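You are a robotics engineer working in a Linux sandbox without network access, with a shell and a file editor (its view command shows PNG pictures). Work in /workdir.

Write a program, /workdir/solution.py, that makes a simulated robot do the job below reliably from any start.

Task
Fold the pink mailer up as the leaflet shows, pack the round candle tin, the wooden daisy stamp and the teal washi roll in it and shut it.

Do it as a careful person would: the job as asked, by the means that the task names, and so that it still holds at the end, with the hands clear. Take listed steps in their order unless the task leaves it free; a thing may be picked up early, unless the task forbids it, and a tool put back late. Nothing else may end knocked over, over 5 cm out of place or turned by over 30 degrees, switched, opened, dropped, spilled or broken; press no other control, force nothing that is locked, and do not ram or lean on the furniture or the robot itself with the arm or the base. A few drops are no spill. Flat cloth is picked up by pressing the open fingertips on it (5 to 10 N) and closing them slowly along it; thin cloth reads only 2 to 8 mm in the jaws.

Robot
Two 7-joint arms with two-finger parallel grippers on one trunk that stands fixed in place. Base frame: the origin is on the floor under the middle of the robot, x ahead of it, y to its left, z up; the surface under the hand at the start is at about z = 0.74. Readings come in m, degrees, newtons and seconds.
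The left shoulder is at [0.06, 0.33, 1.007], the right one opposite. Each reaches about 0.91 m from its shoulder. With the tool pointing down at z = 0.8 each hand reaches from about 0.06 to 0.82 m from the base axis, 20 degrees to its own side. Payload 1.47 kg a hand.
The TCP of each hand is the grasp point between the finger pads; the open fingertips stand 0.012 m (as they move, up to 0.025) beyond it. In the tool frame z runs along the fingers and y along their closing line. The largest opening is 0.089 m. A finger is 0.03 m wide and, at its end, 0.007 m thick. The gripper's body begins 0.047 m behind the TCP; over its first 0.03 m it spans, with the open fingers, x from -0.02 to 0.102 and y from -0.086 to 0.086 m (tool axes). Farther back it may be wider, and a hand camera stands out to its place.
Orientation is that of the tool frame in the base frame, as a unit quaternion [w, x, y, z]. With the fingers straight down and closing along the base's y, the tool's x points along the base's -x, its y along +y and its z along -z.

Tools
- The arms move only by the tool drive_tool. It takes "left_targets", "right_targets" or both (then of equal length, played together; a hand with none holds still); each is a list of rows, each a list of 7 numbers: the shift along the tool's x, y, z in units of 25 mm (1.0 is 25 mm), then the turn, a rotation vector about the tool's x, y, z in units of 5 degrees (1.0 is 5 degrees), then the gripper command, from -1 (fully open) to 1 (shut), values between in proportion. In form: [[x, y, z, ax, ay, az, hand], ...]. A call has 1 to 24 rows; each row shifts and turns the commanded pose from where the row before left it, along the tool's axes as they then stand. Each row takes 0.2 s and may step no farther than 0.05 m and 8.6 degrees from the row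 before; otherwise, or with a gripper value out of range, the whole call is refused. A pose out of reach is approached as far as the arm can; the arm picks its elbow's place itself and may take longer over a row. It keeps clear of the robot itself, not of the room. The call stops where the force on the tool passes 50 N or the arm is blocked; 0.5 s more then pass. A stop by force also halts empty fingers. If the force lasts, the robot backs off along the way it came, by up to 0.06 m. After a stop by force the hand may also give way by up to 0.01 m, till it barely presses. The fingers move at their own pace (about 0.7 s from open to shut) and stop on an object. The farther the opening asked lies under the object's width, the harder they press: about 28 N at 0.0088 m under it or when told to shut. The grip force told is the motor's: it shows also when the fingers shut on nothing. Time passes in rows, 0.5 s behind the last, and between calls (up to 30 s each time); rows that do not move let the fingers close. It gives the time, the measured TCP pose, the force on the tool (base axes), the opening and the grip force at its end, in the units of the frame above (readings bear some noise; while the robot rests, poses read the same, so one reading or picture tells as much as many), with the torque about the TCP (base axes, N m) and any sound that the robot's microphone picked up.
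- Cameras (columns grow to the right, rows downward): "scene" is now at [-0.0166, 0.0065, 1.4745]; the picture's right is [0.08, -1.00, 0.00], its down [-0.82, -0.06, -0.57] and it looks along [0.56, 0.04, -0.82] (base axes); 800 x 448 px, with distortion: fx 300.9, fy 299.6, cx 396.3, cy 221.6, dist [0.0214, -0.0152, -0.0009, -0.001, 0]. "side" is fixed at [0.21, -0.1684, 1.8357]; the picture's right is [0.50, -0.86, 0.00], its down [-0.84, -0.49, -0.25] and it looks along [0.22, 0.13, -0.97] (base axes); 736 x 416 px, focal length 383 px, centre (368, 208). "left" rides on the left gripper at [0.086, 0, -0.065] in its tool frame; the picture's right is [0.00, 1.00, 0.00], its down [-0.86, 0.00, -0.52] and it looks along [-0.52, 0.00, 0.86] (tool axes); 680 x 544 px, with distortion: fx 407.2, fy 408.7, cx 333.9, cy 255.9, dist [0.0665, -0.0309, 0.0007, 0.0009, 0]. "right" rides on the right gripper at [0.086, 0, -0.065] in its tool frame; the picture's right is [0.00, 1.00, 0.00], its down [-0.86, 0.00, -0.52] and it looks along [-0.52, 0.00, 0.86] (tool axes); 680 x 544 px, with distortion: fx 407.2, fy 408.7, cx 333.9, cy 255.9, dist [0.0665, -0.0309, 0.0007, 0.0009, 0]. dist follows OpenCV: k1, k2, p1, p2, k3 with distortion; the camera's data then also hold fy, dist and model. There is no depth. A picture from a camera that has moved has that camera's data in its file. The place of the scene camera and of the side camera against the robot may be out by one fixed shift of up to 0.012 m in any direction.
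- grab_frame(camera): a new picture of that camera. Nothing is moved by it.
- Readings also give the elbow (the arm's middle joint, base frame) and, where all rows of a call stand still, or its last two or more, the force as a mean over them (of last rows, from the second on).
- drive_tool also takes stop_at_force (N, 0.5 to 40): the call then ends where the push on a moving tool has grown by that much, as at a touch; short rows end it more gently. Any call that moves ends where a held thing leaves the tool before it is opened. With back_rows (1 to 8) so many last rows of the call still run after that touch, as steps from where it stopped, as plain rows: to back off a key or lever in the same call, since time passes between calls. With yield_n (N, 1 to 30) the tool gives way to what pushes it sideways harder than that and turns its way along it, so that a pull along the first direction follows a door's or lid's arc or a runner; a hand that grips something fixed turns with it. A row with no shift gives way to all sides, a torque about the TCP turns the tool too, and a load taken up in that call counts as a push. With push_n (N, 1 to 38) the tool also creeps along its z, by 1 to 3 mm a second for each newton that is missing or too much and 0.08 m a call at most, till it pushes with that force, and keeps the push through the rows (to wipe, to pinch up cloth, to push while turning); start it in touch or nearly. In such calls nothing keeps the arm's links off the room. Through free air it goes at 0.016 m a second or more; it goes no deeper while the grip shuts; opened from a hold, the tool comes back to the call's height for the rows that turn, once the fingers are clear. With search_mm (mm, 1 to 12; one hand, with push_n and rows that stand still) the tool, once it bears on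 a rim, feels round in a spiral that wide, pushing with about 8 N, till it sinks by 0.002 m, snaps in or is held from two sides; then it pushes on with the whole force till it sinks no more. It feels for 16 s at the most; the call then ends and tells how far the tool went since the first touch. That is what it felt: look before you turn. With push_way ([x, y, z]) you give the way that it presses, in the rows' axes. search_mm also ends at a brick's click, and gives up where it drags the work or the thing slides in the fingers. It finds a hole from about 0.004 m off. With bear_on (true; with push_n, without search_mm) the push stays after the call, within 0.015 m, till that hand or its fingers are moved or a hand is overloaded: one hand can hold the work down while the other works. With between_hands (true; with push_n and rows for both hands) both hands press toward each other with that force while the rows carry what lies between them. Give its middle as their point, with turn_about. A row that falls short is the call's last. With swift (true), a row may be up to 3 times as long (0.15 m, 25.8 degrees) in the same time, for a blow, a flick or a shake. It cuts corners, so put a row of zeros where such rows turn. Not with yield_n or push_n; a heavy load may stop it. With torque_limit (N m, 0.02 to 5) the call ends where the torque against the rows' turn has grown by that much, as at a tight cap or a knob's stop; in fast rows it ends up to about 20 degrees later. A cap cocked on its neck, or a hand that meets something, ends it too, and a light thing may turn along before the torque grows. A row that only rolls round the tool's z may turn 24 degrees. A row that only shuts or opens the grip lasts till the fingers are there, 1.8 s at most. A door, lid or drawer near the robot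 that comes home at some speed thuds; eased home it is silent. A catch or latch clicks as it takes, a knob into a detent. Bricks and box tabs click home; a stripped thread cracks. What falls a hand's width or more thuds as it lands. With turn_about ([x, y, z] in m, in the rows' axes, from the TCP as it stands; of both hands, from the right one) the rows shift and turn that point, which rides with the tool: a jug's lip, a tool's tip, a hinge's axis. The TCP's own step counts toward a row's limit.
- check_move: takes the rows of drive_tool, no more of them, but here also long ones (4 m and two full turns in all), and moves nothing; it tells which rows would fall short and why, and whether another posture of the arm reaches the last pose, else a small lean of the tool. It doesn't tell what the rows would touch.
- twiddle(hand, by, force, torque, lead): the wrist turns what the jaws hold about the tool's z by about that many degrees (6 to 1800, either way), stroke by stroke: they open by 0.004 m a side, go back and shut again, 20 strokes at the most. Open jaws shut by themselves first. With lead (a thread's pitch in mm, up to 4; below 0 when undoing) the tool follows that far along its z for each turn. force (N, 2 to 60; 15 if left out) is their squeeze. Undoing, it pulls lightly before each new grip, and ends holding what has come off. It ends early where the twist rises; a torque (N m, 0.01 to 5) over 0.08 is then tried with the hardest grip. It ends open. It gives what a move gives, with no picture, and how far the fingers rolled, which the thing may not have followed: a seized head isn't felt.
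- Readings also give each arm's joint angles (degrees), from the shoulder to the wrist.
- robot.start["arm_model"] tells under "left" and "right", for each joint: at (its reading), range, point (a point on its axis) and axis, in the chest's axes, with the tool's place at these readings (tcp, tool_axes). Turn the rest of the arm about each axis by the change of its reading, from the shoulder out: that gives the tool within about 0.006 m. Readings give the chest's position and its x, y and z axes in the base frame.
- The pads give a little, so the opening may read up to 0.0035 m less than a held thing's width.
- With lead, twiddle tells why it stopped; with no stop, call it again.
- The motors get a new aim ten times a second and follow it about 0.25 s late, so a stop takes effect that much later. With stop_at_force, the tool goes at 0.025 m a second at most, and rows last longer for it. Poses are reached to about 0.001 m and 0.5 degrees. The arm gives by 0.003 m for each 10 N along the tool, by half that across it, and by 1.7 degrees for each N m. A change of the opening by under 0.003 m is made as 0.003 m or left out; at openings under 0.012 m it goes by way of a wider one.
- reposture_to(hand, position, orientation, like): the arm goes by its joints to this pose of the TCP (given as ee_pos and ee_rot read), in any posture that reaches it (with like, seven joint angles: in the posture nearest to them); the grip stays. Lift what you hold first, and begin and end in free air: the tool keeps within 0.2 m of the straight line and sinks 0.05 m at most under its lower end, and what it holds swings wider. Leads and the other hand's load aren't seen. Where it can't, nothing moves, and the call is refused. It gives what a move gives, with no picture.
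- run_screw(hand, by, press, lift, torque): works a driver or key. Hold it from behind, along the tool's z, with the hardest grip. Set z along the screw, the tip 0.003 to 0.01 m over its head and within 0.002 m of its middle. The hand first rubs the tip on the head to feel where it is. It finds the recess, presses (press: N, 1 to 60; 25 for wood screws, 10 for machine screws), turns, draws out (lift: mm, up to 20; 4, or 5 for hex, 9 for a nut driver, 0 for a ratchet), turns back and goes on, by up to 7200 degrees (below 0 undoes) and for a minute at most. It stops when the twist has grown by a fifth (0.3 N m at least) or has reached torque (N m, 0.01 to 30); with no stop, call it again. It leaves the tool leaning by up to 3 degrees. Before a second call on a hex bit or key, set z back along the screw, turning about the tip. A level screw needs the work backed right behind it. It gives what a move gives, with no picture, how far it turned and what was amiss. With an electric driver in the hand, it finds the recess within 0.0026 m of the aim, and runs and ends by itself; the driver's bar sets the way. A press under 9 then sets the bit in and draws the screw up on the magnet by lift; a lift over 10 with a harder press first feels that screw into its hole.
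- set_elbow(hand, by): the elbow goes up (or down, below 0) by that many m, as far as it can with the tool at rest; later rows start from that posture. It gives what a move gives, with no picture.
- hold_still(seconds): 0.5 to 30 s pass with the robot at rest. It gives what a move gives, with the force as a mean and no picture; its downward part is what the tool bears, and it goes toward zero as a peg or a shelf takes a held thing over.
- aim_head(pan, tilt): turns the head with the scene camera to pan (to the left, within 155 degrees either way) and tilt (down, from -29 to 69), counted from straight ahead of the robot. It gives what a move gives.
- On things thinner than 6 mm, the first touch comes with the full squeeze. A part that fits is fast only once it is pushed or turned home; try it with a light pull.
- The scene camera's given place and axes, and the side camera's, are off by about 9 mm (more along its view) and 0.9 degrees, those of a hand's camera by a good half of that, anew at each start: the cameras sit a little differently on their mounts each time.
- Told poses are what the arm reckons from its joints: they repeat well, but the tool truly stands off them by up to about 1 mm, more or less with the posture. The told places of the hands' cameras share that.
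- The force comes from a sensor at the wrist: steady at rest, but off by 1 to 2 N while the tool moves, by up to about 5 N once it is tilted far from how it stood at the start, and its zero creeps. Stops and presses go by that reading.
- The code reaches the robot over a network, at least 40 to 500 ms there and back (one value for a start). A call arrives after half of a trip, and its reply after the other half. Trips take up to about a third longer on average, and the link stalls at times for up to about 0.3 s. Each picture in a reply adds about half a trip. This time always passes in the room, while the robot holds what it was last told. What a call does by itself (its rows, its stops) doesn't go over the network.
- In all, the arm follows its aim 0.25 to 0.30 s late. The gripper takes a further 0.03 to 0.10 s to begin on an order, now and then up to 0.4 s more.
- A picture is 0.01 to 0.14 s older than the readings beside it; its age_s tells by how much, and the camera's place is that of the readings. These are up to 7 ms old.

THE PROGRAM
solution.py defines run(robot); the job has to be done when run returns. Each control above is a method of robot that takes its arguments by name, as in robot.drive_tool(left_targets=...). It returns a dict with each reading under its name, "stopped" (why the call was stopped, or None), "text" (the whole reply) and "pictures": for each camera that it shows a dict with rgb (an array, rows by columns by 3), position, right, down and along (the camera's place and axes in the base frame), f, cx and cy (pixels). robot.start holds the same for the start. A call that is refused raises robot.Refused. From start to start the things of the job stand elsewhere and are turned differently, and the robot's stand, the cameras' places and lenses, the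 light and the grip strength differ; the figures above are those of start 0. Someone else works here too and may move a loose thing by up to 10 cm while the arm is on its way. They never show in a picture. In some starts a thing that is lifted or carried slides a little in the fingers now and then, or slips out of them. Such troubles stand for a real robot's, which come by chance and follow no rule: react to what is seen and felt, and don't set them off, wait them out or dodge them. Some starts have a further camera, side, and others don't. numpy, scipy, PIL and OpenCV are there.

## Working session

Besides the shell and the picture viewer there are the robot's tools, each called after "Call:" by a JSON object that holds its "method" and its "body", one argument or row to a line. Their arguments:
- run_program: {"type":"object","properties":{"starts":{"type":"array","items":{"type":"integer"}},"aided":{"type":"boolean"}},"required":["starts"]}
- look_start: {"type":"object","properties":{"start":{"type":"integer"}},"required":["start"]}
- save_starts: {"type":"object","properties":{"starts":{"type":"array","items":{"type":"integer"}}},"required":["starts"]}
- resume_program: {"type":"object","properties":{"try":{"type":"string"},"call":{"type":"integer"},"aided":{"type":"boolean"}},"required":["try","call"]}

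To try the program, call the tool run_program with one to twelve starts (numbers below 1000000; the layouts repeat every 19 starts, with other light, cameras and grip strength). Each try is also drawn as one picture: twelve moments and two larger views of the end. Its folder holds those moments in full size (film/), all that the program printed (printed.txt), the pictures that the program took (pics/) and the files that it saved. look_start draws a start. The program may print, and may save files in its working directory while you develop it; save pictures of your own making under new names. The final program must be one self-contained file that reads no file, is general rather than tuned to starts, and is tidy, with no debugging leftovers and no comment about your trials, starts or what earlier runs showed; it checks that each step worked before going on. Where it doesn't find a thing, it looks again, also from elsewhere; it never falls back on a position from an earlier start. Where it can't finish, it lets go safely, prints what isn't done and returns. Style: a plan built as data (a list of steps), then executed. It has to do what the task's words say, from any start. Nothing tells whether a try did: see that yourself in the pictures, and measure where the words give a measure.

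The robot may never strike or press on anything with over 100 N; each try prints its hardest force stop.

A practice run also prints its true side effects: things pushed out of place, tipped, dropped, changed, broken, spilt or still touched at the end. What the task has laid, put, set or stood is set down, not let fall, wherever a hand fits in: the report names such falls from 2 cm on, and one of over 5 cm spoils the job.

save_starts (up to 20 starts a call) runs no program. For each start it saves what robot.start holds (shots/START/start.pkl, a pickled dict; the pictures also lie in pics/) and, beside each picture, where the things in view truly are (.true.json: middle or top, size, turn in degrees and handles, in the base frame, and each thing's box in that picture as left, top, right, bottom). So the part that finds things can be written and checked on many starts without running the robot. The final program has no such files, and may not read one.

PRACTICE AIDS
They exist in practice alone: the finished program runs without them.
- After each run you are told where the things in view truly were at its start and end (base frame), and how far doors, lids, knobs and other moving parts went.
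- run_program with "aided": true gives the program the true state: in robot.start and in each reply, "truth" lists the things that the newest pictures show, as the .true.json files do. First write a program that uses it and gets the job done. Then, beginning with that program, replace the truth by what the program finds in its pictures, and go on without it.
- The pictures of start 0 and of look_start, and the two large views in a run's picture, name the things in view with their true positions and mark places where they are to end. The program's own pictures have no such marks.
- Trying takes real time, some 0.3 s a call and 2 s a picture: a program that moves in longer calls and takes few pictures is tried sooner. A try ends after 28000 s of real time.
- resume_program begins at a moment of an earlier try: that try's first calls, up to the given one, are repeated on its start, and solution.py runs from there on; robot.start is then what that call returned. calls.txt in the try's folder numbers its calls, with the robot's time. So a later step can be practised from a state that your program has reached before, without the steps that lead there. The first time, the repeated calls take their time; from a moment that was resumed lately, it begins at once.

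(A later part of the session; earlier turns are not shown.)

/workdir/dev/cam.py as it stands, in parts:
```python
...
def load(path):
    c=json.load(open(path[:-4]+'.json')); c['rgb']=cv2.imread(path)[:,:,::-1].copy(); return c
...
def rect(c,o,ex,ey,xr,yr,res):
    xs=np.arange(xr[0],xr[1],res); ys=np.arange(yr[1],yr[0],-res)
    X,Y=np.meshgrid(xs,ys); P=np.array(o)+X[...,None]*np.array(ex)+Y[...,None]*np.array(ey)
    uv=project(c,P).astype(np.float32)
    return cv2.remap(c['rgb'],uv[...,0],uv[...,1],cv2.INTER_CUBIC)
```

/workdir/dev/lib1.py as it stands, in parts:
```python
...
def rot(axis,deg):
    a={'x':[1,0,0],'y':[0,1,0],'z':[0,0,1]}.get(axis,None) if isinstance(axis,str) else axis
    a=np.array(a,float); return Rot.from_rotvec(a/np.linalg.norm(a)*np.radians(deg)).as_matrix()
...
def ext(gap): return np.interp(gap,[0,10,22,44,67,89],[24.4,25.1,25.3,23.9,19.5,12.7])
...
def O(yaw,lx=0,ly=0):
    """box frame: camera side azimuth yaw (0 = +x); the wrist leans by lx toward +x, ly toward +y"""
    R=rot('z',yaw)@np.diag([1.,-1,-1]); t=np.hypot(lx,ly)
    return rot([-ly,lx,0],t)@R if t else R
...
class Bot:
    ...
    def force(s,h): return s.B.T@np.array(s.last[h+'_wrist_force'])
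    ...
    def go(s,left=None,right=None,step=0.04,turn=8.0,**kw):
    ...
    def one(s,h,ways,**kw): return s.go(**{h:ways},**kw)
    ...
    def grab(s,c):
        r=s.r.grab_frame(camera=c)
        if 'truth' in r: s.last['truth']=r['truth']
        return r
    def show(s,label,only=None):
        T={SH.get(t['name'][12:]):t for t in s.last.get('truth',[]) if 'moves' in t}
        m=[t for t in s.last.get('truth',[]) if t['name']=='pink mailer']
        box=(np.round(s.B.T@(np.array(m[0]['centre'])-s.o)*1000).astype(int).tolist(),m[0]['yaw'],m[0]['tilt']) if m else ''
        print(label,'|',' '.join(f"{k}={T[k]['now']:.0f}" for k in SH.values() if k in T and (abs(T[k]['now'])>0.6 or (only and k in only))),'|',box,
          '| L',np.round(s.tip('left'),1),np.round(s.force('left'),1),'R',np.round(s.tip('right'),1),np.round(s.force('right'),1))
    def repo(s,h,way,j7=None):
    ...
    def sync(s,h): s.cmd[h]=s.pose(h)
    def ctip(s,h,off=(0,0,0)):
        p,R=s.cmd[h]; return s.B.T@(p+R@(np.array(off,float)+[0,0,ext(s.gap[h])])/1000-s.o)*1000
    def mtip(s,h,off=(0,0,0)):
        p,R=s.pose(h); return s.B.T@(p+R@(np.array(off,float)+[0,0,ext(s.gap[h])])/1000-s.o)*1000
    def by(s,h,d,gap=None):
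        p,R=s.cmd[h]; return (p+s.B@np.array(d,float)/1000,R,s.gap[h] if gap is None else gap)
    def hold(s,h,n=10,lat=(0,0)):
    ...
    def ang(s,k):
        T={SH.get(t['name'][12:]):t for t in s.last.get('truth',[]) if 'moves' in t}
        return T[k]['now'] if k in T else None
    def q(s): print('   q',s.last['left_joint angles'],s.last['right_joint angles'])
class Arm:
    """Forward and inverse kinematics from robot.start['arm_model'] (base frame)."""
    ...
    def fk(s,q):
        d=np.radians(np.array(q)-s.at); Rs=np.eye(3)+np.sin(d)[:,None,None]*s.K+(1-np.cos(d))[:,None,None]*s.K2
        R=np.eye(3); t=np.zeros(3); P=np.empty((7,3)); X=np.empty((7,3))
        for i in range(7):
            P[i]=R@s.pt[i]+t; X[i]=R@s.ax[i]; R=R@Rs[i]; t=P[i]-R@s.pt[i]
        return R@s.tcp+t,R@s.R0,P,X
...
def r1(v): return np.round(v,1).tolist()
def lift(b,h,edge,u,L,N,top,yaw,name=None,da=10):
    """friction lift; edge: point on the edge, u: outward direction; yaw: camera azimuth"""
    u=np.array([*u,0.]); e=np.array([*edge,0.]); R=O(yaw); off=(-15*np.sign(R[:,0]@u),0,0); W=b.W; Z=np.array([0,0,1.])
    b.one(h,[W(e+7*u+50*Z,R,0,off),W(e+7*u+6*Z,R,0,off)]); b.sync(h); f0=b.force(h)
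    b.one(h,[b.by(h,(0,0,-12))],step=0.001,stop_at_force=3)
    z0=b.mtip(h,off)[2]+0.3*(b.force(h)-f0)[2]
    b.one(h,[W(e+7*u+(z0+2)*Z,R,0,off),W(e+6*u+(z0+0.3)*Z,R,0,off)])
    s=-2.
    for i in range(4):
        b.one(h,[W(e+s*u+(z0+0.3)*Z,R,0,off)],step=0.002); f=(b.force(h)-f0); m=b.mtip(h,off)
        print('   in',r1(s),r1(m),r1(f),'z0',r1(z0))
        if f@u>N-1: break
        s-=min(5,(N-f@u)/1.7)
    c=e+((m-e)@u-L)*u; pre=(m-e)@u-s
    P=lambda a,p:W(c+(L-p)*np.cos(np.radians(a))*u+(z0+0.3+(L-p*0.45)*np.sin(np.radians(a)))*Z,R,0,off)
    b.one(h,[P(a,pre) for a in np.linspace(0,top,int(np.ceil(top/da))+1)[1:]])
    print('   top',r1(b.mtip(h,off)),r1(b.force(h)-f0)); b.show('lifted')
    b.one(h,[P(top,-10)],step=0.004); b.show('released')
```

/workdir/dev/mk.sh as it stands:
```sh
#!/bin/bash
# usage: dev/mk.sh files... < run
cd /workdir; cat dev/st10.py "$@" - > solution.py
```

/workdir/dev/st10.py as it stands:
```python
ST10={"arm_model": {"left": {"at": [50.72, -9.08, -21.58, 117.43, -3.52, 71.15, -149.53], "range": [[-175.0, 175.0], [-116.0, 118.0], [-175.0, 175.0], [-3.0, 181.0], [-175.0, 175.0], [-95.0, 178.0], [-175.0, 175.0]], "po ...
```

```bash
cd /workdir; cat dev/cam.py dev/r2.py; ls runs/002_start0/pics runs/003_start10/pics | grep png
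```

```text
import json,cv2,numpy as np
def load(path):
    c=json.load(open(path[:-4]+'.json')); c['rgb']=cv2.imread(path)[:,:,::-1].copy(); return c
def project(c,P):
    P=np.asarray(P,float); d=P-np.array(c['position'])
    x=d@np.array(c['right']); y=d@np.array(c['down']); z=d@np.array(c['along'])
    x=x/z;y=y/z
    k1,k2,p1,p2,k3=c.get('dist',[0]*5); r2=x*x+y*y; f=1+k1*r2+k2*r2*r2+k3*r2**3
    xd=x*f+2*p1*x*y+p2*(r2+2*x*x); yd=y*f+p1*(r2+2*y*y)+2*p2*x*y
    return np.stack([c['cx']+c['f']*xd,c['cy']+c.get('fy',c['f'])*yd],-1)
def rect(c,o,ex,ey,xr,yr,res):
    xs=np.arange(xr[0],xr[1],res); ys=np.arange(yr[1],yr[0],-res)
    X,Y=np.meshgrid(xs,ys); P=np.array(o)+X[...,None]*np.array(ex)+Y[...,None]*np.array(ey)
    uv=project(c,P).astype(np.float32)
    return cv2.remap(c['rgb'],uv[...,0],uv[...,1],cv2.INTER_CUBIC)
import sys,pickle; sys.path.insert(0,'dev')
from cam import *
L=[]
for s in range(19):
    d=pickle.load(open(f'shots/{s}/start.pkl','rb'))
    c=d['pictures']['scene']
    res=0.0032
    im=rect(c,[0,0,0.742],[0,-1,0],[1,0,0],(-0.75,0.65),(0.25,1.15),res)[:,:,::-1].copy()
    for x in np.arange(0.3,1.15,0.1):
        for y in np.arange(-0.6,0.75,0.1):
            cv2.circle(im,(int((0.75-y)/res),int((1.15-x)/res)),2 if abs(y)<0.01 or abs(x-0.5)<0.01 else 1,(255,0,0),-1)
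    cv2.putText(im,str(s),(4,20),0,0.7,(0,255,0),2)
    L.append(im)
L.append(np.zeros_like(L[0]))
cv2.imwrite('v/a.png',np.vstack([np.hstack(L[i:i+4]) for i in range(0,20,4)]))
000_left.png
000_right.png
000_scene.png
000_side.png
002_left.png
004_left.png
006_left.png
009_left.png
013_right.png
015_right.png
017_right.png
020_right.png
022_scene.png
023_side.png
000_left.png
000_right.png
000_scene.png
000_side.png
119_right.png
126_right.png
130_left.png
132_left.png
135_left.png
137_left.png
```

View /workdir/runs/023_start10/film/11_63s.png

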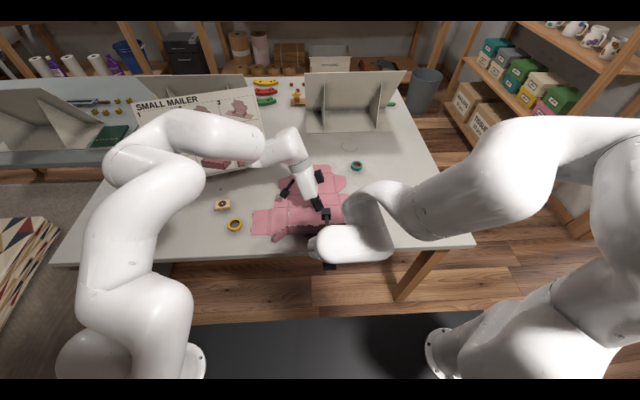

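```bash
cd /workdir; cat > dev/r3.py <<'E'
import sys; sys.path.insert(0,'dev')
from cam import *
L=[]
for f in ['119_right','126_right','130_left','132_left','135_left','137_left']:
    c=load(f'runs/003_start10/pics/{f}.png'); res=0.001
    im=rect(c,[0.484,-0.014,0.7429],[0,-1,0],[1,0,0],(-0.23,0.23),(-0.13,0.29),res)[:,:,::-1].copy()
    for x in range(-200,201,50):
        for y in range(-100,276,50): cv2.circle(im,(x+230,290-y),1,(255,0,0),-1)
    L.append(im)
cv2.imwrite('v/a.png',np.vstack([np.hstack(L[:3]),np.hstack(L[3:])]))
E
python3 dev/r3.py
```

```text
(no output)
```

View /workdir/v/a.png

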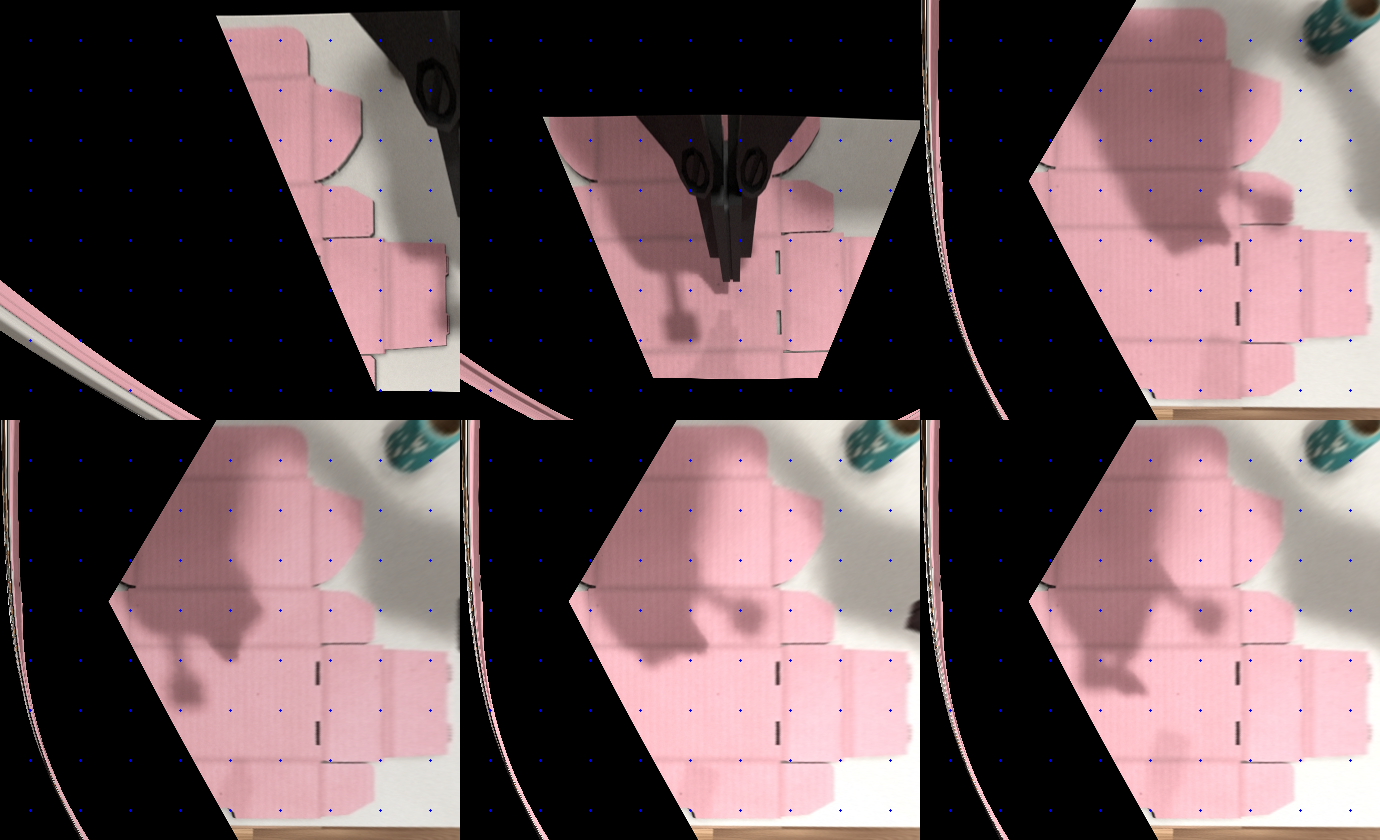

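```bash
cd /workdir; cat > dev/st1.py <<'E'
cs=lambda a:(np.cos(np.radians(a)),np.sin(np.radians(a)))
def seq(a,b,d): return np.linspace(a,b,int(np.ceil(abs(b-a)/d))+1)
def lift(b,h,edge,n,u,L,N,top,yaw,lean=(0,0),da=10):
    """friction lift; edge: point on the edge, n: its outward normal, u: outward from the hinge; yaw: camera azimuth"""
    u=np.array([*u,0.]); n=np.array([*n,0.]); e=np.array([*edge,0.]); R=O(yaw,*lean); off=(-15*np.sign(R[:,0]@n),0,0); W=b.W; Z=np.array([0,0,1.])
    b.one(h,[W(e+7*n+50*Z,R,0,off),W(e+7*n+6*Z,R,0,off)]); b.sync(h); f0=b.force(h)
    b.one(h,[b.by(h,(0,0,-12))],step=0.001,stop_at_force=3)
    z0=b.mtip(h,off)[2]+0.3*(b.force(h)-f0)[2]
    b.one(h,[W(e+7*n+(z0+2)*Z,R,0,off),W(e+6*n+(z0+0.2)*Z,R,0,off)])
    s=-2.
    for i in range(5):
        b.one(h,[W(e+s*n+(z0+0.2)*Z,R,0,off)],step=0.002); f=(b.force(h)-f0); m=b.mtip(h,off)
        if f@n>N-1: break
        s-=min(5,(N-f@n)/1.7)
    print('   in',r1(s),r1(m),r1(f),'z0',r1(z0))
    e=e+((m-e)@n)*n; pre=(m-np.array([*edge,0.]))@n-s; ax=np.cross(u,Z)
    def P(a,p):
        v=rot(ax,a)@(L*u-p*n); v[2]=(L-0.45*p*(n@u))*cs(a)[1]
        return W(e-L*u+v+(z0+0.2)*Z,R,0,off)
    b.one(h,[P(a,pre) for a in seq(0,top,da)[1:]])
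    print('   top',r1(b.mtip(h,off)),r1(b.force(h)-f0)); b.show('lifted')
    b.one(h,[P(top,-10)],step=0.004); b.show('released')
def front(b):
    W=b.W
    b.repo('right',W((200,-100,190),O(90)))
    b.repo('left',W((-50,30,200),O(180)))
    off=(15,0,0); X=25; hy=-56.5
    b.go(left=[W((20,35,60),O(180,-20,25)),W((20,35,20),O(180,-20,25))])
    b.hold('left',36,(0,-9)); b.grab('left')
    lift(b,'right',(X,-114),(0,-1),(0,-1),57.5,22,55,90); b.grab('right')
    RL=O(90,0,-25)
    b.go(right=[W((X,-125,50),RL,0,off),W((X,-122,15),RL,0,off),W((X,-108,15),RL,0,off)]+
      [W((X,hy-47*cs(a)[0]-1.5*cs(a)[1],max(11,1.5+47*cs(a)[1])),RL if a<150 else O(90,0,-12),0,off) for a in seq(30,170,15)],step=0.02); b.show('over')
    b.go(right=[W((X,-30,35),RL,0,off),W((X,-58,50),RL,0,off),W((X,-90,50),RL,0,off),W((X,-100,120),RL,0,off)],step=0.02); b.show('front')
def back(b):
    W=b.W
    b.go(left=[b.by('left',(0,0,30)),W((20,0,60),O(180,-30,0)),W((20,0,20),O(180,-30,0))],right=[W((200,-60,150),O(90))])
    b.hold('left',30,(1,3))
    b.go(right=[W((200,150,150),O(71)),W((115,215,100),O(71))]); b.grab('right'); b.q()
    lift(b,'right',(111,208.7),(0.33,0.944),(0,1),152,9,75,71,(-1.5,-5))
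    b.go(right=[b.by('right',(0,50,10))],left=[b.by('left',(0,0,10))])
    b.go(left=[W((-60,0,110),O(180,-30,0)),W((-142,-15,60),O(180,-35,0)),W((-142,-15,20),O(180,-35,0))])
    b.hold('left',30); b.grab('left')
    off=(-15,0,0); hy=56.5
    P=lambda a,r,x,l:W((x,hy+r*cs(a)[0]+1.5*cs(a)[1],1.5+r*cs(a)[1]),O(90,0,l),0,off)
    b.go(right=[W((108,205,130),O(90),0,off),W((108,205,70),O(90),0,off)]+[P(a,140,108,0) for a in seq(35,95,10)],step=0.02); b.show('95'); b.q()
    b.go(right=[P(100,130,95,10),P(110,100,60,20),P(120,60,40,25),P(130,47,40,25)],step=0.02); b.show('130')
    b.go(right=[P(145,47,40,25),P(160,47,40,15),P(168,47,40,12)],step=0.02); b.show('168'); b.grab('left')
    b.go(right=[P(145,47,40,25),P(120,50,40,25),P(95,52,40,35),P(60,60,40,35)],step=0.02); b.show('back')
    b.go(right=[W((200,130,120),O(90,0,20),0,off)]); b.grab('right'); b.show('back')
E
dev/mk.sh dev/lib1.py dev/st1.py <<'E'
def run(robot):
    b=Bot(robot); front(b); back(b)
E
```

```text
(no output)
```

Call:
{"method": "run_program", "body": {
  "starts": [10],
  "aided": true
}}

```text
start 10: the program ran to its end; ended at 92 s after 48 calls; force stops 2, the hardest at 103 N; side effects: wj mailer left side is still touched; picture: runs/024_start10/film.png
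truly, at the start (base frame, m): pink mailer middle [0.484, -0.014, 0.741], turned -90.0 degrees; round candle tin middle [0.559, -0.463, 0.751], turned 125.0 degrees; pink mailer inside top [0.488, -0.014, 0.743], turned -90.0 degrees; wooden daisy stamp middle [0.558, 0.318, 0.749], turned 98.0 degrees; washi roll middle [0.74, -0.199, 0.748], turned 161.0 degrees; pink mailer left outer wall middle [0.483, 0.114, 0.741], turned to -0.0 degrees (shut 90.0, open 0.0); pink mailer left wall top middle [0.483, 0.146, 0.741], turned to 0.0 degrees (shut 90.0, open 0.0); pink mailer left front ear middle [0.399, 0.106, 0.741], turned to -0.0 degrees (shut 90.0, open 0.0); pink mailer left inner wall middle [0.483, 0.178, 0.741], turned to 0.0 degrees (shut 90.0, open 0.0); pink mailer right inner wall middle [0.485, -0.205, 0.741], turned to 0.0 degrees (shut 90.0, open 0.0); washi roll middle [0.47, 0.26, 0.748], turned 0.0 degrees; pink mailer left back ear middle [0.567, 0.106, 0.741], turned to 0.0 degrees (shut 90.0, open 0.0); pink mailer right wall top middle [0.484, -0.174, 0.741], turned to 0.0 degrees (shut 90.0, open 0.0); pink mailer right front ear middle [0.4, -0.134, 0.741], turned to -0.0 degrees (shut 90.0, open 0.0); pink mailer front wall middle [0.399, -0.014, 0.741], turned to 0.0 degrees (shut 90.0, open 0.0); pink mailer right outer wall middle [0.484, -0.141, 0.741], turned to -0.0 degrees (shut 90.0, open 0.0)
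truly, at the end (base frame, m): pink mailer middle [0.468, -0.006, 0.741], turned -90.0 degrees; round candle tin middle [0.559, -0.463, 0.751], turned 125.0 degrees; pink mailer inside top [0.472, -0.006, 0.743], turned -90.0 degrees; wooden daisy stamp middle [0.558, 0.318, 0.749], turned 98.0 degrees; washi roll middle [0.74, -0.199, 0.748], turned 161.0 degrees; pink mailer left wall top middle [0.468, 0.154, 0.741], turned to 0.9 degrees (shut 90.0, open 0.0); pink mailer left outer wall middle [0.468, 0.122, 0.741], turned to -0.1 degrees (shut 90.0, open 0.0); pink mailer left inner wall middle [0.468, 0.186, 0.742], turned to 0.2 degrees (shut 90.0, open 0.0); pink mailer left front ear middle [0.393, 0.11, 0.766], turned to -33.0 degrees (shut 90.0, open 0.0); pink mailer left back ear middle [0.551, 0.114, 0.748], turned to -0.0 degrees (shut 90.0, open 0.0); washi roll middle [0.47, 0.26, 0.748], turned 0.0 degrees; pink mailer right lid wing middle [0.635, -0.114, 0.77], turned to -0.2 degrees (shut 90.0, open 0.0); pink mailer front wall middle [0.407, -0.006, 0.77], turned to 79.6 degrees (shut 90.0, open 0.0); pink mailer right back ear middle [0.552, -0.125, 0.748], turned to 0.0 degrees (shut 90.0, open 0.0); pink mailer left lid wing middle [0.635, 0.103, 0.77], turned to 0.0 degrees (shut 90.0, open 0.0); pink mailer back wall middle [0.553, -0.006, 0.749], turned to 14.0 degrees (shut 90.0, open 0.0)
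truly, parts that move: pink mailer left outer wall turns from 90 (shut) to 0 (open) degrees: -0 at the start, -0.1 to -0 on the way, -0.1 at the end; pink mailer left wall top turns from 90 (shut) to 0 (open) degrees: 0 at the start, 0 to 0.9 on the way, 0.9 at the end; pink mailer left front ear turns from 90 (shut) to 0 (open) degrees: -0 at the start, -41.2 to -0 on the way, -33 at the end; pink mailer left inner wall turns from 90 (shut) to 0 (open) degrees: 0 at the start, 0 to 0.2 on the way, 0.2 at the end; pink mailer right inner wall turns from 90 (shut) to 0 (open) degrees: 0 at the start, 0 to 0 on the way, 0 at the end; pink mailer left back ear turns from 90 (shut) to 0 (open) degrees: 0 at the start, 0 to 0 on the way, -0 at the end; pink mailer right wall top turns from 90 (shut) to 0 (open) degrees: 0 at the start, 0 to 0 on the way, -0 at the end; pink mailer right front ear turns from 90 (shut) to 0 (open) degrees: -0 at the start, -41.2 to -0 on the way, -33.2 at the end
repo right [ 24. -24.  -4. 142.  -2.  62.  21.] [24.9, -23.7, -4.8, 142.1, -2.2, 61.6, 21.5] None
repo left [ 32.  14.   1. 100.  -0.  66. 123.] [31.7, 13.6, 1.5, 100.4, -0.5, 65.9, 123.3] None
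   hold [-1.2  0.9 35.9]
   in -11.8 [25.8, -115.3, -0.5] [2.7, -22.4, 10.7] z0 -0.3
   top [26.1, -90.9, 46.8] [6.3, -19.0, 18.6]
lifted | F=55 | ([0, 0, 1], -90.0, 0) | L [19.3 34.9  7.6] [ 0.9  9.3 34.9] R [  26.1 -105.9   46.9] [  6.1 -19.2  18.5]
released | F=24 | ([0, 0, 1], -90.0, 0) | L [19.2 34.9  7.6] [ 0.6  8.5 35.8] R [  25.4 -111.2   50.6] [-0.2 -0.1 -0.3]
over | F=152 eLF=-41 eRF=-41 | ([0, 0, 1], -90.0, 0) | L [19.3 34.9  7.6] [ 0.8  8.4 35.4] R [ 24.8 -31.2  20.3] [  8.4 -22.   28.1]
front | F=80 eLF=-34 eRF=-34 | ([0, 0, 1], -90.0, 0) | L [19.2 34.8  7.6] [ 0.2  7.5 36.5] R [  26.2 -113.6  113.2] [-0.1  0.  -0.3]
STOP stopped in row 10 (left hand): the force on the tool passed its limit at 103 N (the readings are from after the stop); the commanded pose is now the measured one
   hold [-2.  -5.2 29.8]
   q [16.1, 28.3, 20.6, 122.4, 51.7, 19.8, 74.8] [28.2, 47.9, -17.9, 65.6, 14.0, 68.8, 30.0]
   in -17.3 [106.4, 196.0, -0.7] [1.0, 8.1, 0.4] z0 -0.9
   top [104.7, 82.8, 144.6] [0.2, 0.3, -0.7]
lifted | F=80 B=12 eLF=-33 eRF=-33 | ([-5, -13, 1], -90.0, 0) | L [17.8 -1.   9.7] [-0.5 -3.3 30.4] R [109.6  96.9 146. ] [-0.  -0.1 -0.2]
released | F=80 B=12 eLF=-33 eRF=-33 | ([-5, -13, 1], -90.0, 0) | L [17.8 -1.   9.7] [-0.6 -3.2 30.5] R [114.2  99.9 150.8] [-0.1 -0.2  0.1]
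STOP stopped in row 8 (left hand): the force on the tool passed its limit at 50 N (the readings are from after the stop); the commanded pose is now the measured one
   hold [ 1.5 -2.1 30.2]
95 | F=80 B=14 eLF=-33 tL=1 | ([-8, -16, 1], -90.0, 0) | L [-142.2  -17.7   11. ] [ 2.3  0.9 29.1] R [106.9  60.3 140. ] [-0.1  0.   0.1]
   q [1.3, 17.5, 13.0, 136.1, 63.3, 34.7, 47.2] [39.2, 15.2, -17.0, 109.1, 4.8, 56.5, 20.2]
130 | B=14 eLF=-33 tL=1 lid=1 | ([-8, -16, 1], -90.0, 0) | L [-142.2  -17.7   11. ] [ 2.2  0.5 29.4] R [39.3 40.  29.5] [0.  0.1 0.3]
168 | F=80 B=14 eLF=-33 tL=1 | ([-8, -16, 1], -90.0, 0) | L [-142.2  -17.7   11. ] [ 1.9  0.5 29.4] R [39.9 25.1  7.6] [0.3 0.1 0. ]
back | B=14 eLF=-33 tL=1 lid=1 | ([-8, -16, 1], -90.0, 0) | L [-142.2  -17.7   11. ] [ 1.7  0.2 30.1] R [39.2 76.5 43.8] [-0.2 -0.2  0.1]
back | F=80 B=14 eLF=-33 tL=1 | ([-8, -16, 1], -90.0, 0) | L [-142.2  -17.7   11. ] [ 1.3 -0.  30.1] R [198.3 118.5 113.5] [-0.3 -0.3 -0.4]
```

```bash
cd /workdir; cat >> dev/lib1.py <<'E'
def unhold(b,h):
    b.one(h,[b.by(h,(0,0,32))],step=0.01); print('   unhold',r1(b.ctip(h)-b.mtip(h))); b.sync(h)
def hold(b,h,xy,R,n,lat=(0,0),via=()):
    b.one(h,[*via,b.W((*xy,70),R)]); b.one(h,[b.W((*xy,19),R)],step=0.012); b.hold(h,n,lat); b.show('hold')
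E
python3 - <<'E'
s=open('dev/st1.py').read()
s=s.replace("""    b.go(left=[W((20,35,60),O(180,-20,25)),W((20,35,20),O(180,-20,25))])
    b.hold('left',36,(0,-9)); b.grab('left')""","""    hold(b,'left',(20,35),O(180,-20,25),36,(0,-9)); b.grab('left')""")
s=s.replace("""      [W((X,hy-47*cs(a)[0]-1.5*cs(a)[1],max(11,1.5+47*cs(a)[1])),RL if a<150 else O(90,0,-12),0,off) for a in seq(30,170,15)],step=0.02); b.show('over')
    b.go(right=[W((X,-30,35),RL,0,off)""","""      [W((X,hy-47*cs(a)[0]-1.5*cs(a)[1],1.5+47*cs(a)[1]),RL,0,off) for a in seq(30,105,15)]+[W((X,y,z),O(90,0,l),0,off) for y,z,l in ((-30,46,-15),(-12,40,-5),(3,30,0),(9,15,0))],step=0.02); b.show('over')
    b.go(right=[W((X,-5,40),O(90),0,off),W((X,-35,45),RL,0,off)""")
s=s.replace("""    b.go(left=[b.by('left',(0,0,30)),W((20,0,60),O(180,-30,0)),W((20,0,20),O(180,-30,0))],right=[W((200,-60,150),O(90))])
    b.hold('left',30,(1,3))""","""    unhold(b,'left'); b.go(right=[W((200,-60,150),O(90))])
    hold(b,'left',(20,0),O(180,-30,0),30,(1,3))""")
s=s.replace("""    b.go(right=[b.by('right',(0,50,10))],left=[b.by('left',(0,0,10))])
    b.go(left=[W((-60,0,110),O(180,-30,0)),W((-142,-15,60),O(180,-35,0)),W((-142,-15,20),O(180,-35,0))])
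    b.hold('left',30); b.grab('left')""","""    if b.ang('B')<25: return
    b.go(right=[b.by('right',(0,50,10))]); unhold(b,'left')
    hold(b,'left',(-142,-15),O(180,-35,0),30,via=[W((-60,0,90),O(180,-30,0))]); b.grab('left')""")
s=s.replace("""    b.one(h,[P(a,pre) for a in seq(0,top,da)[1:]])""","""    if da>0: b.one(h,[P(a,pre) for a in seq(0,top,da)[1:]])
    else:
        for a in seq(0,top,-da)[1:]: b.one(h,[P(a,pre)]); b.show(r1(a))""")
s=s.replace("(-1.5,-5))","(-1.5,-5),-7.5)")
s=s.replace("[P(145,47,40,25),P(160,47,40,15),P(168,47,40,12)]","[P(145,54,40,15),P(160,62,40,5),P(168,66,40,0)]").replace("[P(145,47,40,25),P(120,50","[P(145,54,40,15),P(120,50")
open('dev/st1.py','w').write(s)
E
dev/mk.sh dev/lib1.py dev/st1.py <<'E'
def run(robot):
    b=Bot(robot); front(b); back(b)
E
```

```text
(no output)
```

Call:
{"method": "run_program", "body": {
  "starts": [10],
  "aided": true
}}

```text
start 10: the program ran to its end; ended at 81 s after 47 calls; force stops 1, the hardest at 56 N; side effects: wj mailer is still touched; picture: runs/025_start10/film.png
truly, at the start (base frame, m): pink mailer middle [0.484, -0.014, 0.741], turned -90.0 degrees; round candle tin middle [0.559, -0.463, 0.751], turned 125.0 degrees; pink mailer inside top [0.488, -0.014, 0.743], turned -90.0 degrees; wooden daisy stamp middle [0.558, 0.318, 0.749], turned 98.0 degrees; washi roll middle [0.74, -0.199, 0.748], turned 161.0 degrees; pink mailer left outer wall middle [0.483, 0.114, 0.741], turned to -0.0 degrees (shut 90.0, open 0.0); pink mailer left wall top middle [0.483, 0.146, 0.741], turned to 0.0 degrees (shut 90.0, open 0.0); pink mailer left front ear middle [0.399, 0.106, 0.741], turned to -0.0 degrees (shut 90.0, open 0.0); pink mailer left inner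 wall middle [0.483, 0.178, 0.741], turned to 0.0 degrees (shut 90.0, open 0.0); pink mailer right inner wall middle [0.485, -0.205, 0.741], turned to 0.0 degrees (shut 90.0, open 0.0); washi roll middle [0.47, 0.26, 0.748], turned 0.0 degrees; pink mailer left back ear middle [0.567, 0.106, 0.741], turned to 0.0 degrees (shut 90.0, open 0.0); pink mailer right wall top middle [0.484, -0.174, 0.741], turned to 0.0 degrees (shut 90.0, open 0.0); pink mailer right front ear middle [0.4, -0.134, 0.741], turned to -0.0 degrees (shut 90.0, open 0.0); pink mailer front wall middle [0.399, -0.014, 0.741], turned to 0.0 degrees (shut 90.0, open 0.0); pink mailer right outer wall middle [0.484, -0.141, 0.741], turned to -0.0 degrees (shut 90.0, open 0.0)
truly, at the end (base frame, m): pink mailer middle [0.488, -0.014, 0.741], turned -89.0 degrees; round candle tin middle [0.559, -0.463, 0.751], turned 125.0 degrees; pink mailer inside top [0.492, -0.013, 0.743], turned -89.0 degrees; wooden daisy stamp middle [0.558, 0.318, 0.749], turned 98.0 degrees; washi roll middle [0.74, -0.199, 0.748], turned 161.0 degrees; pink mailer front wall middle [0.424, -0.014, 0.769], turned to 75.5 degrees (shut 90.0, open 0.0); pink mailer back wall middle [0.574, -0.012, 0.741], turned to 0.0 degrees (shut 90.0, open 0.0); pink mailer right outer wall middle [0.49, -0.141, 0.742], turned to 0.2 degrees (shut 90.0, open 0.0); pink mailer right front ear middle [0.421, -0.134, 0.767], turned to -14.0 degrees (shut 90.0, open 0.0); pink mailer left outer wall middle [0.486, 0.114, 0.742], turned to 0.2 degrees (shut 90.0, open 0.0); pink mailer left front ear middle [0.417, 0.105, 0.767], turned to -14.0 degrees (shut 90.0, open 0.0); pink mailer right back ear middle [0.574, -0.132, 0.742],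 turned to 0.1 degrees (shut 90.0, open 0.0); pink mailer right wall top middle [0.49, -0.173, 0.742], turned to 0.0 degrees (shut 90.0, open 0.0); pink mailer left back ear middle [0.57, 0.107, 0.742], turned to 0.1 degrees (shut 90.0, open 0.0); pink mailer left wall top middle [0.486, 0.146, 0.742], turned to 0.0 degrees (shut 90.0, open 0.0); pink mailer lid middle [0.657, -0.011, 0.741], turned to -0.0 degrees (shut 90.0, open 0.0)
truly, parts that move: pink mailer left outer wall turns from 90 (shut) to 0 (open) degrees: -0 at the start, -0 to 0.3 on the way, 0.2 at the end; pink mailer left wall top turns from 90 (shut) to 0 (open) degrees: 0 at the start, 0 to 0 on the way, 0 at the end; pink mailer left front ear turns from 90 (shut) to 0 (open) degrees: -0 at the start, -22 to -0 on the way, -14 at the end; pink mailer left inner wall turns from 90 (shut) to 0 (open) degrees: 0 at the start, 0 to 0 on the way, 0 at the end; pink mailer right inner wall turns from 90 (shut) to 0 (open) degrees: 0 at the start, 0 to 0 on the way, -0 at the end; pink mailer left back ear turns from 90 (shut) to 0 (open) degrees: 0 at the start, 0 to 0.1 on the way, 0.1 at the end; pink mailer right wall top turns from 90 (shut) to 0 (open) degrees: 0 at the start, 0 to 0 on the way, 0 at the end; pink mailer right front ear turns from 90 (shut) to 0 (open) degrees: -0 at the start, -22 to -0 on the way, -14 at the end
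sed | F=28 | ([0, 0, 1], -90.0, 0) | L [20.9 35.1  7.9] [ 0.5  6.9 36.5] R [  24.6 -111.1   50.6] [-0.2  0.1 -0.1]
STOP stopped in row 19 (right hand): the force on the tool passed its limit at 56 N (the readings are from after the stop) (hand on the other arm); the commanded pose is now the measured one
over | F=144 eLF=-22 eRF=-22 | ([-1, 3, 1], -89.0, 0) | L [19.5 36.9  9.6] [-1.3 -0.9  3.5] R [ 19.8 -11.1  36.2] [0.4 0.2 5.8]
front | F=76 eLF=-14 eRF=-14 | ([-1, 4, 1], -89.0, 0) | L [20.1 38.   8.8] [-0.4  0.   3.5] R [  24.7 -116.6  110.1] [-0.2  0.3 -0.4]
   unhold [-2.4, -18.6, -8.2]
   hold [-2.  -4.2 29.5]
hold | F=76 eLF=-14 eRF=-14 | ([0, 4, 1], -89.0, 0) | L [20.2 -0.   9.8] [-0.2 -3.3 30.3] R [199.6 -62.  146.4] [ 0.   0.  -0.1]
   q [18.8, 28.2, 17.8, 121.6, 52.4, 21.0, 74.8] [27.8, 48.4, -17.1, 66.1, 14.0, 68.6, 29.7]
   in -21.6 [105.5, 191.6, 2.0] [0.3, 2.6, -4.6] z0 0.5
7.5 | F=76 eLF=-14 eRF=-14 | ([0, 4, 1], -89.0, 0) | L [20.2  0.1  9.8] [ 0.3 -2.9 29.2] R [109.2 198.4  18.9] [ 0.1 -0.3 -0.3]
15.0 | F=76 eLF=-14 eRF=-14 | ([0, 4, 1], -89.0, 0) | L [20.2  0.1  9.8] [-0.2 -3.  30.3] R [108.6 196.1  40.9] [-0.2 -0.1  0. ]
22.5 | F=76 eLF=-14 eRF=-14 | ([0, 4, 1], -89.0, 0) | L [20.2  0.1  9.8] [-0.2 -3.2 30.2] R [108.9 189.9  59.2] [-0.1 -0.1  0. ]
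30.0 | F=76 eLF=-14 eRF=-14 | ([0, 4, 1], -89.0, 0) | L [20.2  0.1  9.8] [-0.3 -3.2 30.5] R [108.5 182.2  76.3] [-0.  -0.5 -0.4]
37.5 | F=76 eLF=-14 eRF=-14 | ([0, 4, 1], -89.0, 0) | L [20.2  0.1  9.8] [ 0.1 -3.  30.2] R [108.3 171.   92.9] [-0.  -0.1 -0.1]
45.0 | F=76 eLF=-14 eRF=-14 | ([0, 4, 1], -89.0, 0) | L [20.2  0.1  9.8] [ 0.1 -2.8 30.1] R [108.4 158.6 107.6] [-0.  -0.3 -0.1]
52.5 | F=76 eLF=-14 eRF=-14 | ([0, 4, 1], -89.0, 0) | L [20.2  0.1  9.8] [-0.2 -3.1 30.3] R [108.5 143.9 120.7] [-0.  -0.1  0. ]
60.0 | F=76 eLF=-14 eRF=-14 | ([0, 4, 1], -89.0, 0) | L [20.2  0.1  9.8] [ 0.2 -2.8 30. ] R [108.3 127.8 131.5] [-0.  -0.1 -0.2]
67.5 | F=76 eLF=-14 eRF=-14 | ([0, 4, 1], -89.0, 0) | L [20.2  0.1  9.8] [-0.  -3.  30.1] R [108.4 110.  140. ] [ 0.4 -0.1 -0.2]
75.0 | F=76 eLF=-14 eRF=-14 | ([0, 4, 1], -89.0, 0) | L [20.2  0.1  9.8] [-0.1 -3.  30. ] R [108.2  91.4 146.6] [ 0.3 -0.3 -0.1]
   top [103.3, 77.3, 145.2] [-0.1, 0.7, -7.6]
lifted | F=76 eLF=-14 eRF=-14 | ([0, 4, 1], -89.0, 0) | L [20.2  0.1  9.8] [-0.1 -3.  30. ] R [108.2  91.4 146.6] [ 0.3 -0.3 -0.1]
released | F=76 eLF=-14 eRF=-14 | ([0, 4, 1], -89.0, 0) | L [20.2  0.1  9.8] [-0.  -2.9 29.9] R [112.8  95.6 152.1] [ 0.1 -0.1 -0.2]
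```

```bash
cd /workdir; cat >> dev/lib1.py <<'E'
def hand_balls(gap):
    """spheres (x, y, distance behind the TCP, radius) in mm"""
    e=ext(gap); g=gap/2; B=[]
    for sg in (-1,1):
        B+=[(x,sg*(g+5),s-e,8) for x in (-8,8) for s in (8,22,36)]
        B+=[(0,sg*(g+15),52-e,14),(0,sg*(38+0.39*gap),45+0.2*gap,15)]
        B+=[(0,sg*24,s,30) for s in (76,105)]+[(0,sg*10,140,38)]
    B+=[(-40,0,104,22),(92,0,83,20),(62,0,108,8),(0,0,180,42),(0,0,225,48)]
    return np.array(B,float)
def balls(A,q,gap):
    p,R,P,X=A.fk(q); H=hand_balls(gap)/1000
    C=[np.c_[p+(H[:,:3]*[1,1,-1])@R.T,H[:,3]]]
    C.append([[*(P[5]+k*0.03*X[5]),0.05] for k in (-1,1)])
    C.append([[*(P[5]+(P[3]-P[5])*t),0.055] for t in np.linspace(0.15,1,7)])
    C.append([[*(P[3]+(P[1]-P[3])*t),0.065] for t in np.linspace(0.2,1,5)])
    return np.vstack(C)
_go=Bot.go
def go2(s,left=None,right=None,**kw):
    r=_go(s,left,right,**kw)
    if not hasattr(s,'A'): s.A={h:Arm(ST10,h) for h in s.gap}
    a,c=[balls(s.A[h],s.last[h+'_joint angles'],s.gap[h]) for h in ('left','right')]
    D=np.linalg.norm(a[:,None,:3]-c[None,:,:3],axis=2)-a[:,None,3]-c[None,:,3]
    if D.min()<0.025: print('   NEAR',round(D.min()*1000),np.unravel_index(D.argmin(),D.shape))
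    return r
Bot.go=go2
def free(b,h,ways,**kw):
    b.sync(h); return b.one(h,ways,**kw)
E
python3 - <<'E'
s=open('dev/st1.py').read()
s=s.replace("hold(b,'left',(20,35),O(180,-20,25),36,(0,-9))","hold(b,'left',(15,35),O(180,-30,12),36,(0,-9))").replace("X=25; hy","X=22; hy")
s=s.replace("    RL=O(90,0,-25)\n","    RL=O(90,0,-25); X=70; b.sync('right')\n")
s=s.replace("b.one(h,[W(e+7*n+50*Z,R,0,off),W(e+7*n+6*Z,R,0,off)]); b.sync(h)","free(b,h,[W(e+8*n+40*Z,R,0,off)]); free(b,h,[W(e+8*n+7*Z,R,0,off)],step=0.012); b.sync(h)")
open('dev/st1.py','w').write(s)
s=open('dev/lib1.py').read()
s=s.replace("b.one(h,[*via,b.W((*xy,70),R)]); b.one(h,[b.W((*xy,19),R)],step=0.012)","free(b,h,[*via,b.W((*xy,70),R)]); free(b,h,[b.W((*xy,19),R)],step=0.012)")
open('dev/lib1.py','w').write(s)
E
dev/mk.sh dev/lib1.py dev/st1.py <<'E'
def run(robot):
    b=Bot(robot); front(b); back(b)
E
```

```text
(no output)
```

Call:
{"method": "run_program", "body": {
  "starts": [10],
  "aided": true
}}

```text
start 10: the program ran to its end; ended at 85 s after 49 calls; force stops 1, the hardest at 50 N; side effects: wj mailer is still touched; picture: runs/026_start10/film.png
truly, at the start (base frame, m): pink mailer middle [0.484, -0.014, 0.741], turned -90.0 degrees; round candle tin middle [0.559, -0.463, 0.751], turned 125.0 degrees; pink mailer inside top [0.488, -0.014, 0.743], turned -90.0 degrees; wooden daisy stamp middle [0.558, 0.318, 0.749], turned 98.0 degrees; washi roll middle [0.74, -0.199, 0.748], turned 161.0 degrees; pink mailer left outer wall middle [0.483, 0.114, 0.741], turned to -0.0 degrees (shut 90.0, open 0.0); pink mailer left wall top middle [0.483, 0.146, 0.741], turned to 0.0 degrees (shut 90.0, open 0.0); pink mailer left front ear middle [0.399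, 0.106, 0.741], turned to -0.0 degrees (shut 90.0, open 0.0); pink mailer left inner wall middle [0.483, 0.178, 0.741], turned to 0.0 degrees (shut 90.0, open 0.0); pink mailer right inner wall middle [0.485, -0.205, 0.741], turned to 0.0 degrees (shut 90.0, open 0.0); washi roll middle [0.47, 0.26, 0.748], turned 0.0 degrees; pink mailer left back ear middle [0.567, 0.106, 0.741], turned to 0.0 degrees (shut 90.0, open 0.0); pink mailer right wall top middle [0.484, -0.174, 0.741], turned to 0.0 degrees (shut 90.0, open 0.0); pink mailer right front ear middle [0.4, -0.134, 0.741], turned to -0.0 degrees (shut 90.0, open 0.0); pink mailer front wall middle [0.399, -0.014, 0.741], turned to 0.0 degrees (shut 90.0, open 0.0); pink mailer right outer wall middle [0.484, -0.141, 0.741], turned to -0.0 degrees (shut 90.0, open 0.0)
truly, at the end (base frame, m): pink mailer middle [0.492, -0.014, 0.741], turned -87.0 degrees; round candle tin middle [0.559, -0.463, 0.751], turned 125.0 degrees; pink mailer inside top [0.496, -0.014, 0.743], turned -87.0 degrees; wooden daisy stamp middle [0.558, 0.318, 0.749], turned 98.0 degrees; washi roll middle [0.74, -0.199, 0.748], turned 161.0 degrees; pink mailer front wall middle [0.427, -0.017, 0.769], turned to 73.3 degrees (shut 90.0, open 0.0); pink mailer back wall middle [0.578, -0.01, 0.741], turned to 0.0 degrees (shut 90.0, open 0.0); pink mailer right outer wall middle [0.498, -0.141, 0.742], turned to 0.4 degrees (shut 90.0, open 0.0); pink mailer right front ear middle [0.43, -0.137, 0.767], turned to -8.5 degrees (shut 90.0, open 0.0); pink mailer left outer wall middle [0.486, 0.113, 0.742], turned to 0.2 degrees (shut 90.0, open 0.0); pink mailer left front ear middle [0.418, 0.102, 0.767], turned to -8.5 degrees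 (shut 90.0, open 0.0); pink mailer right back ear middle [0.582, -0.13, 0.742], turned to 0.1 degrees (shut 90.0, open 0.0); pink mailer right wall top middle [0.5, -0.174, 0.742], turned to 0.0 degrees (shut 90.0, open 0.0); pink mailer left back ear middle [0.57, 0.11, 0.742], turned to 0.1 degrees (shut 90.0, open 0.0); pink mailer left wall top middle [0.484, 0.146, 0.742], turned to 0.0 degrees (shut 90.0, open 0.0); pink mailer lid middle [0.661, -0.006, 0.741], turned to -0.0 degrees (shut 90.0, open 0.0)
truly, parts that move: pink mailer left outer wall turns from 90 (shut) to 0 (open) degrees: -0 at the start, -0 to 0.2 on the way, 0.2 at the end; pink mailer left wall top turns from 90 (shut) to 0 (open) degrees: 0 at the start, 0 to 0 on the way, 0 at the end; pink mailer left front ear turns from 90 (shut) to 0 (open) degrees: -0 at the start, -9.1 to -0 on the way, -8.5 at the end; pink mailer left inner wall turns from 90 (shut) to 0 (open) degrees: 0 at the start, 0 to 0 on the way, 0 at the end; pink mailer right inner wall turns from 90 (shut) to 0 (open) degrees: 0 at the start, 0 to 0 on the way, 0 at the end; pink mailer left back ear turns from 90 (shut) to 0 (open) degrees: 0 at the start, 0 to 0.1 on the way, 0.1 at the end; pink mailer right wall top turns from 90 (shut) to 0 (open) degrees: 0 at the start, 0 to 0 on the way, 0 at the end; pink mailer right front ear turns from 90 (shut) to 0 (open) degrees: -0 at the start, -9.2 to -0 on the way, -8.5 at the end
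8.3 35. ] R [  22.  -105.9   45.6] [  5.4 -17.7  15.1]
released | F=23 | ([0, 2, 1], -89.0, 0) | L [14.4 35.8  9.9] [ 1.9  7.6 35.8] R [  20.9 -112.    50.9] [-0.1 -0.3 -0.1]
STOP stopped in row 19 (left hand): the force on the tool passed its limit at 50 N (the readings are from after the stop); the commanded pose is now the measured one
over | F=138 eLF=-9 eRF=-9 | ([-1, 6, 1], -88.0, 0) | L [13.1 37.  10.7] [0.9 2.6 1.4] R [ 70.4 -23.8  37.6] [-1.  -1.3  3.6]
front | F=73 eLF=-8 eRF=-8 | ([0, 8, 1], -87.0, 0) | L [13.8 37.2 10.4] [0.1 2.  2. ] R [  70.  -115.7  112. ] [-0.4 -0.1 -0.1]
   unhold [-3.3, -15.5, -8.1]
   hold [-1.4 -5.5 30.1]
hold | F=73 eLF=-8 eRF=-8 | ([0, 8, 1], -87.0, 0) | L [21.1 -1.4  9.7] [-0.2 -3.5 30.5] R [200.3 -61.7 148.4] [-0.  -0.1 -0.1]
   q [19.0, 28.2, 17.6, 121.6, 52.5, 21.4, 75.2] [28.7, 47.9, -18.8, 66.4, 14.9, 68.3, 29.6]
   in -27.0 [103.1, 186.7, 3.0] [0.0, 0.0, 0.2] z0 2.6
7.5 | F=73 eLF=-8 eRF=-8 | ([0, 8, 1], -87.0, 0) | L [21.1 -1.3  9.7] [-0.1 -3.1 30.4] R [107.1 195.5  23.3] [-0.  -0.2  0. ]
15.0 | F=73 eLF=-8 eRF=-8 | ([0, 8, 1], -87.0, 0) | L [21.1 -1.2  9.7] [-0.2 -3.2 30.5] R [106.8 191.7  42.3] [-0.  -0.2  0. ]
22.5 | F=73 eLF=-8 eRF=-8 | ([0, 8, 1], -87.0, 0) | L [21.1 -1.2  9.7] [-0.4 -3.2 30.8] R [106.5 185.4  62. ] [-0.  -0.2 -0.1]
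30.0 | F=73 eLF=-8 eRF=-8 | ([0, 8, 1], -87.0, 0) | L [21.1 -1.2  9.7] [-0.1 -3.1 30.6] R [106.7 176.5  78.7] [-0.3  0.   0.2]
37.5 | F=73 eLF=-8 eRF=-8 | ([0, 8, 1], -87.0, 0) | L [21.1 -1.2  9.7] [-0.  -3.3 30.5] R [106.9 165.9  95.4] [-0.1 -0.1  0.1]
45.0 | F=73 eLF=-8 eRF=-8 | ([0, 8, 1], -87.0, 0) | L [21.1 -1.2  9.7] [ 0.1 -3.1 30.2] R [106.7 153.5 109.7] [ 0.2 -0.   0.2]
52.5 | F=73 eLF=-8 eRF=-8 | ([0, 8, 1], -87.0, 0) | L [21.1 -1.2  9.7] [-0.  -3.1 30.2] R [107.1 138.7 123.1] [ 0.2 -0.  -0.1]
60.0 | F=73 eLF=-8 eRF=-8 | ([0, 8, 1], -87.0, 0) | L [21.1 -1.2  9.7] [-0.1 -3.3 30.7] R [107.6 122.5 134.6] [ 0.1 -0.2  0. ]
67.5 | F=73 eLF=-8 eRF=-8 | ([0, 8, 1], -87.0, 0) | L [21.1 -1.2  9.7] [ 0.1 -3.1 29.8] R [106.9 105.2 142.6] [ 0.5 -0.1 -0.2]
75.0 | F=73 eLF=-8 eRF=-8 | ([0, 8, 1], -87.0, 0) | L [21.1 -1.2  9.7] [ 0.3 -2.8 29.6] R [107.2  86.5 148.9] [-0.2 -0.2 -0.2]
   top [102.3, 72.4, 147.5] [-0.2, 0.0, -0.1]
lifted | F=73 eLF=-8 eRF=-8 | ([0, 8, 1], -87.0, 0) | L [21.1 -1.2  9.7] [ 0.3 -2.8 29.6] R [107.2  86.5 148.9] [-0.2 -0.2 -0.2]
released | F=73 eLF=-8 eRF=-8 | ([0, 8, 1], -87.0, 0) | L [21.1 -1.2  9.7] [ 0.2 -3.1 30.1] R [111.7  90.  155.3] [-0.1  0.1 -0.1]
```

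```bash
cd /workdir; head -12 $(ls -d runs/* | tail -1)/printed.txt
```

```text
repo right [ 24. -24.  -4. 142.  -2.  62.  21.] [24.4, -23.8, -4.3, 142.2, -2.1, 61.5, 21.5] None
repo left [ 32.  14.   1. 100.  -0.  66. 123.] [32.2, 13.7, 0.8, 100.3, -0.3, 66.0, 123.2] None
   hold [ 0.  -0.2 36. ]
hold |  | ([0, 0, 1], -90.0, 0) | L [15.3 34.8 10. ] [ 2.3  6.8 36.1] R [ 199.7 -100.4  201.8] [0.  0.1 0. ]
   in -12.0 [21.1, -115.4, -0.5] [1.5, -22.4, 9.6] z0 -0.4
   top [22.0, -90.9, 45.5] [5.5, -17.6, 15.2]
lifted | F=52 | ([0, 2, 1], -89.0, 0) | L [14.4 35.9  9.8] [ 2.1  8.3 35. ] R [  22.  -105.9   45.6] [  5.4 -17.7  15.1]
released | F=23 | ([0, 2, 1], -89.0, 0) | L [14.4 35.8  9.9] [ 1.9  7.6 35.8] R [  20.9 -112.    50.9] [-0.1 -0.3 -0.1]
STOP stopped in row 19 (left hand): the force on the tool passed its limit at 50 N (the readings are from after the stop); the commanded pose is now the measured one
over | F=138 eLF=-9 eRF=-9 | ([-1, 6, 1], -88.0, 0) | L [13.1 37.  10.7] [0.9 2.6 1.4] R [ 70.4 -23.8  37.6] [-1.  -1.3  3.6]
front | F=73 eLF=-8 eRF=-8 | ([0, 8, 1], -87.0, 0) | L [13.8 37.2 10.4] [0.1 2.  2. ] R [  70.  -115.7  112. ] [-0.4 -0.1 -0.1]
   unhold [-3.3, -15.5, -8.1]
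```

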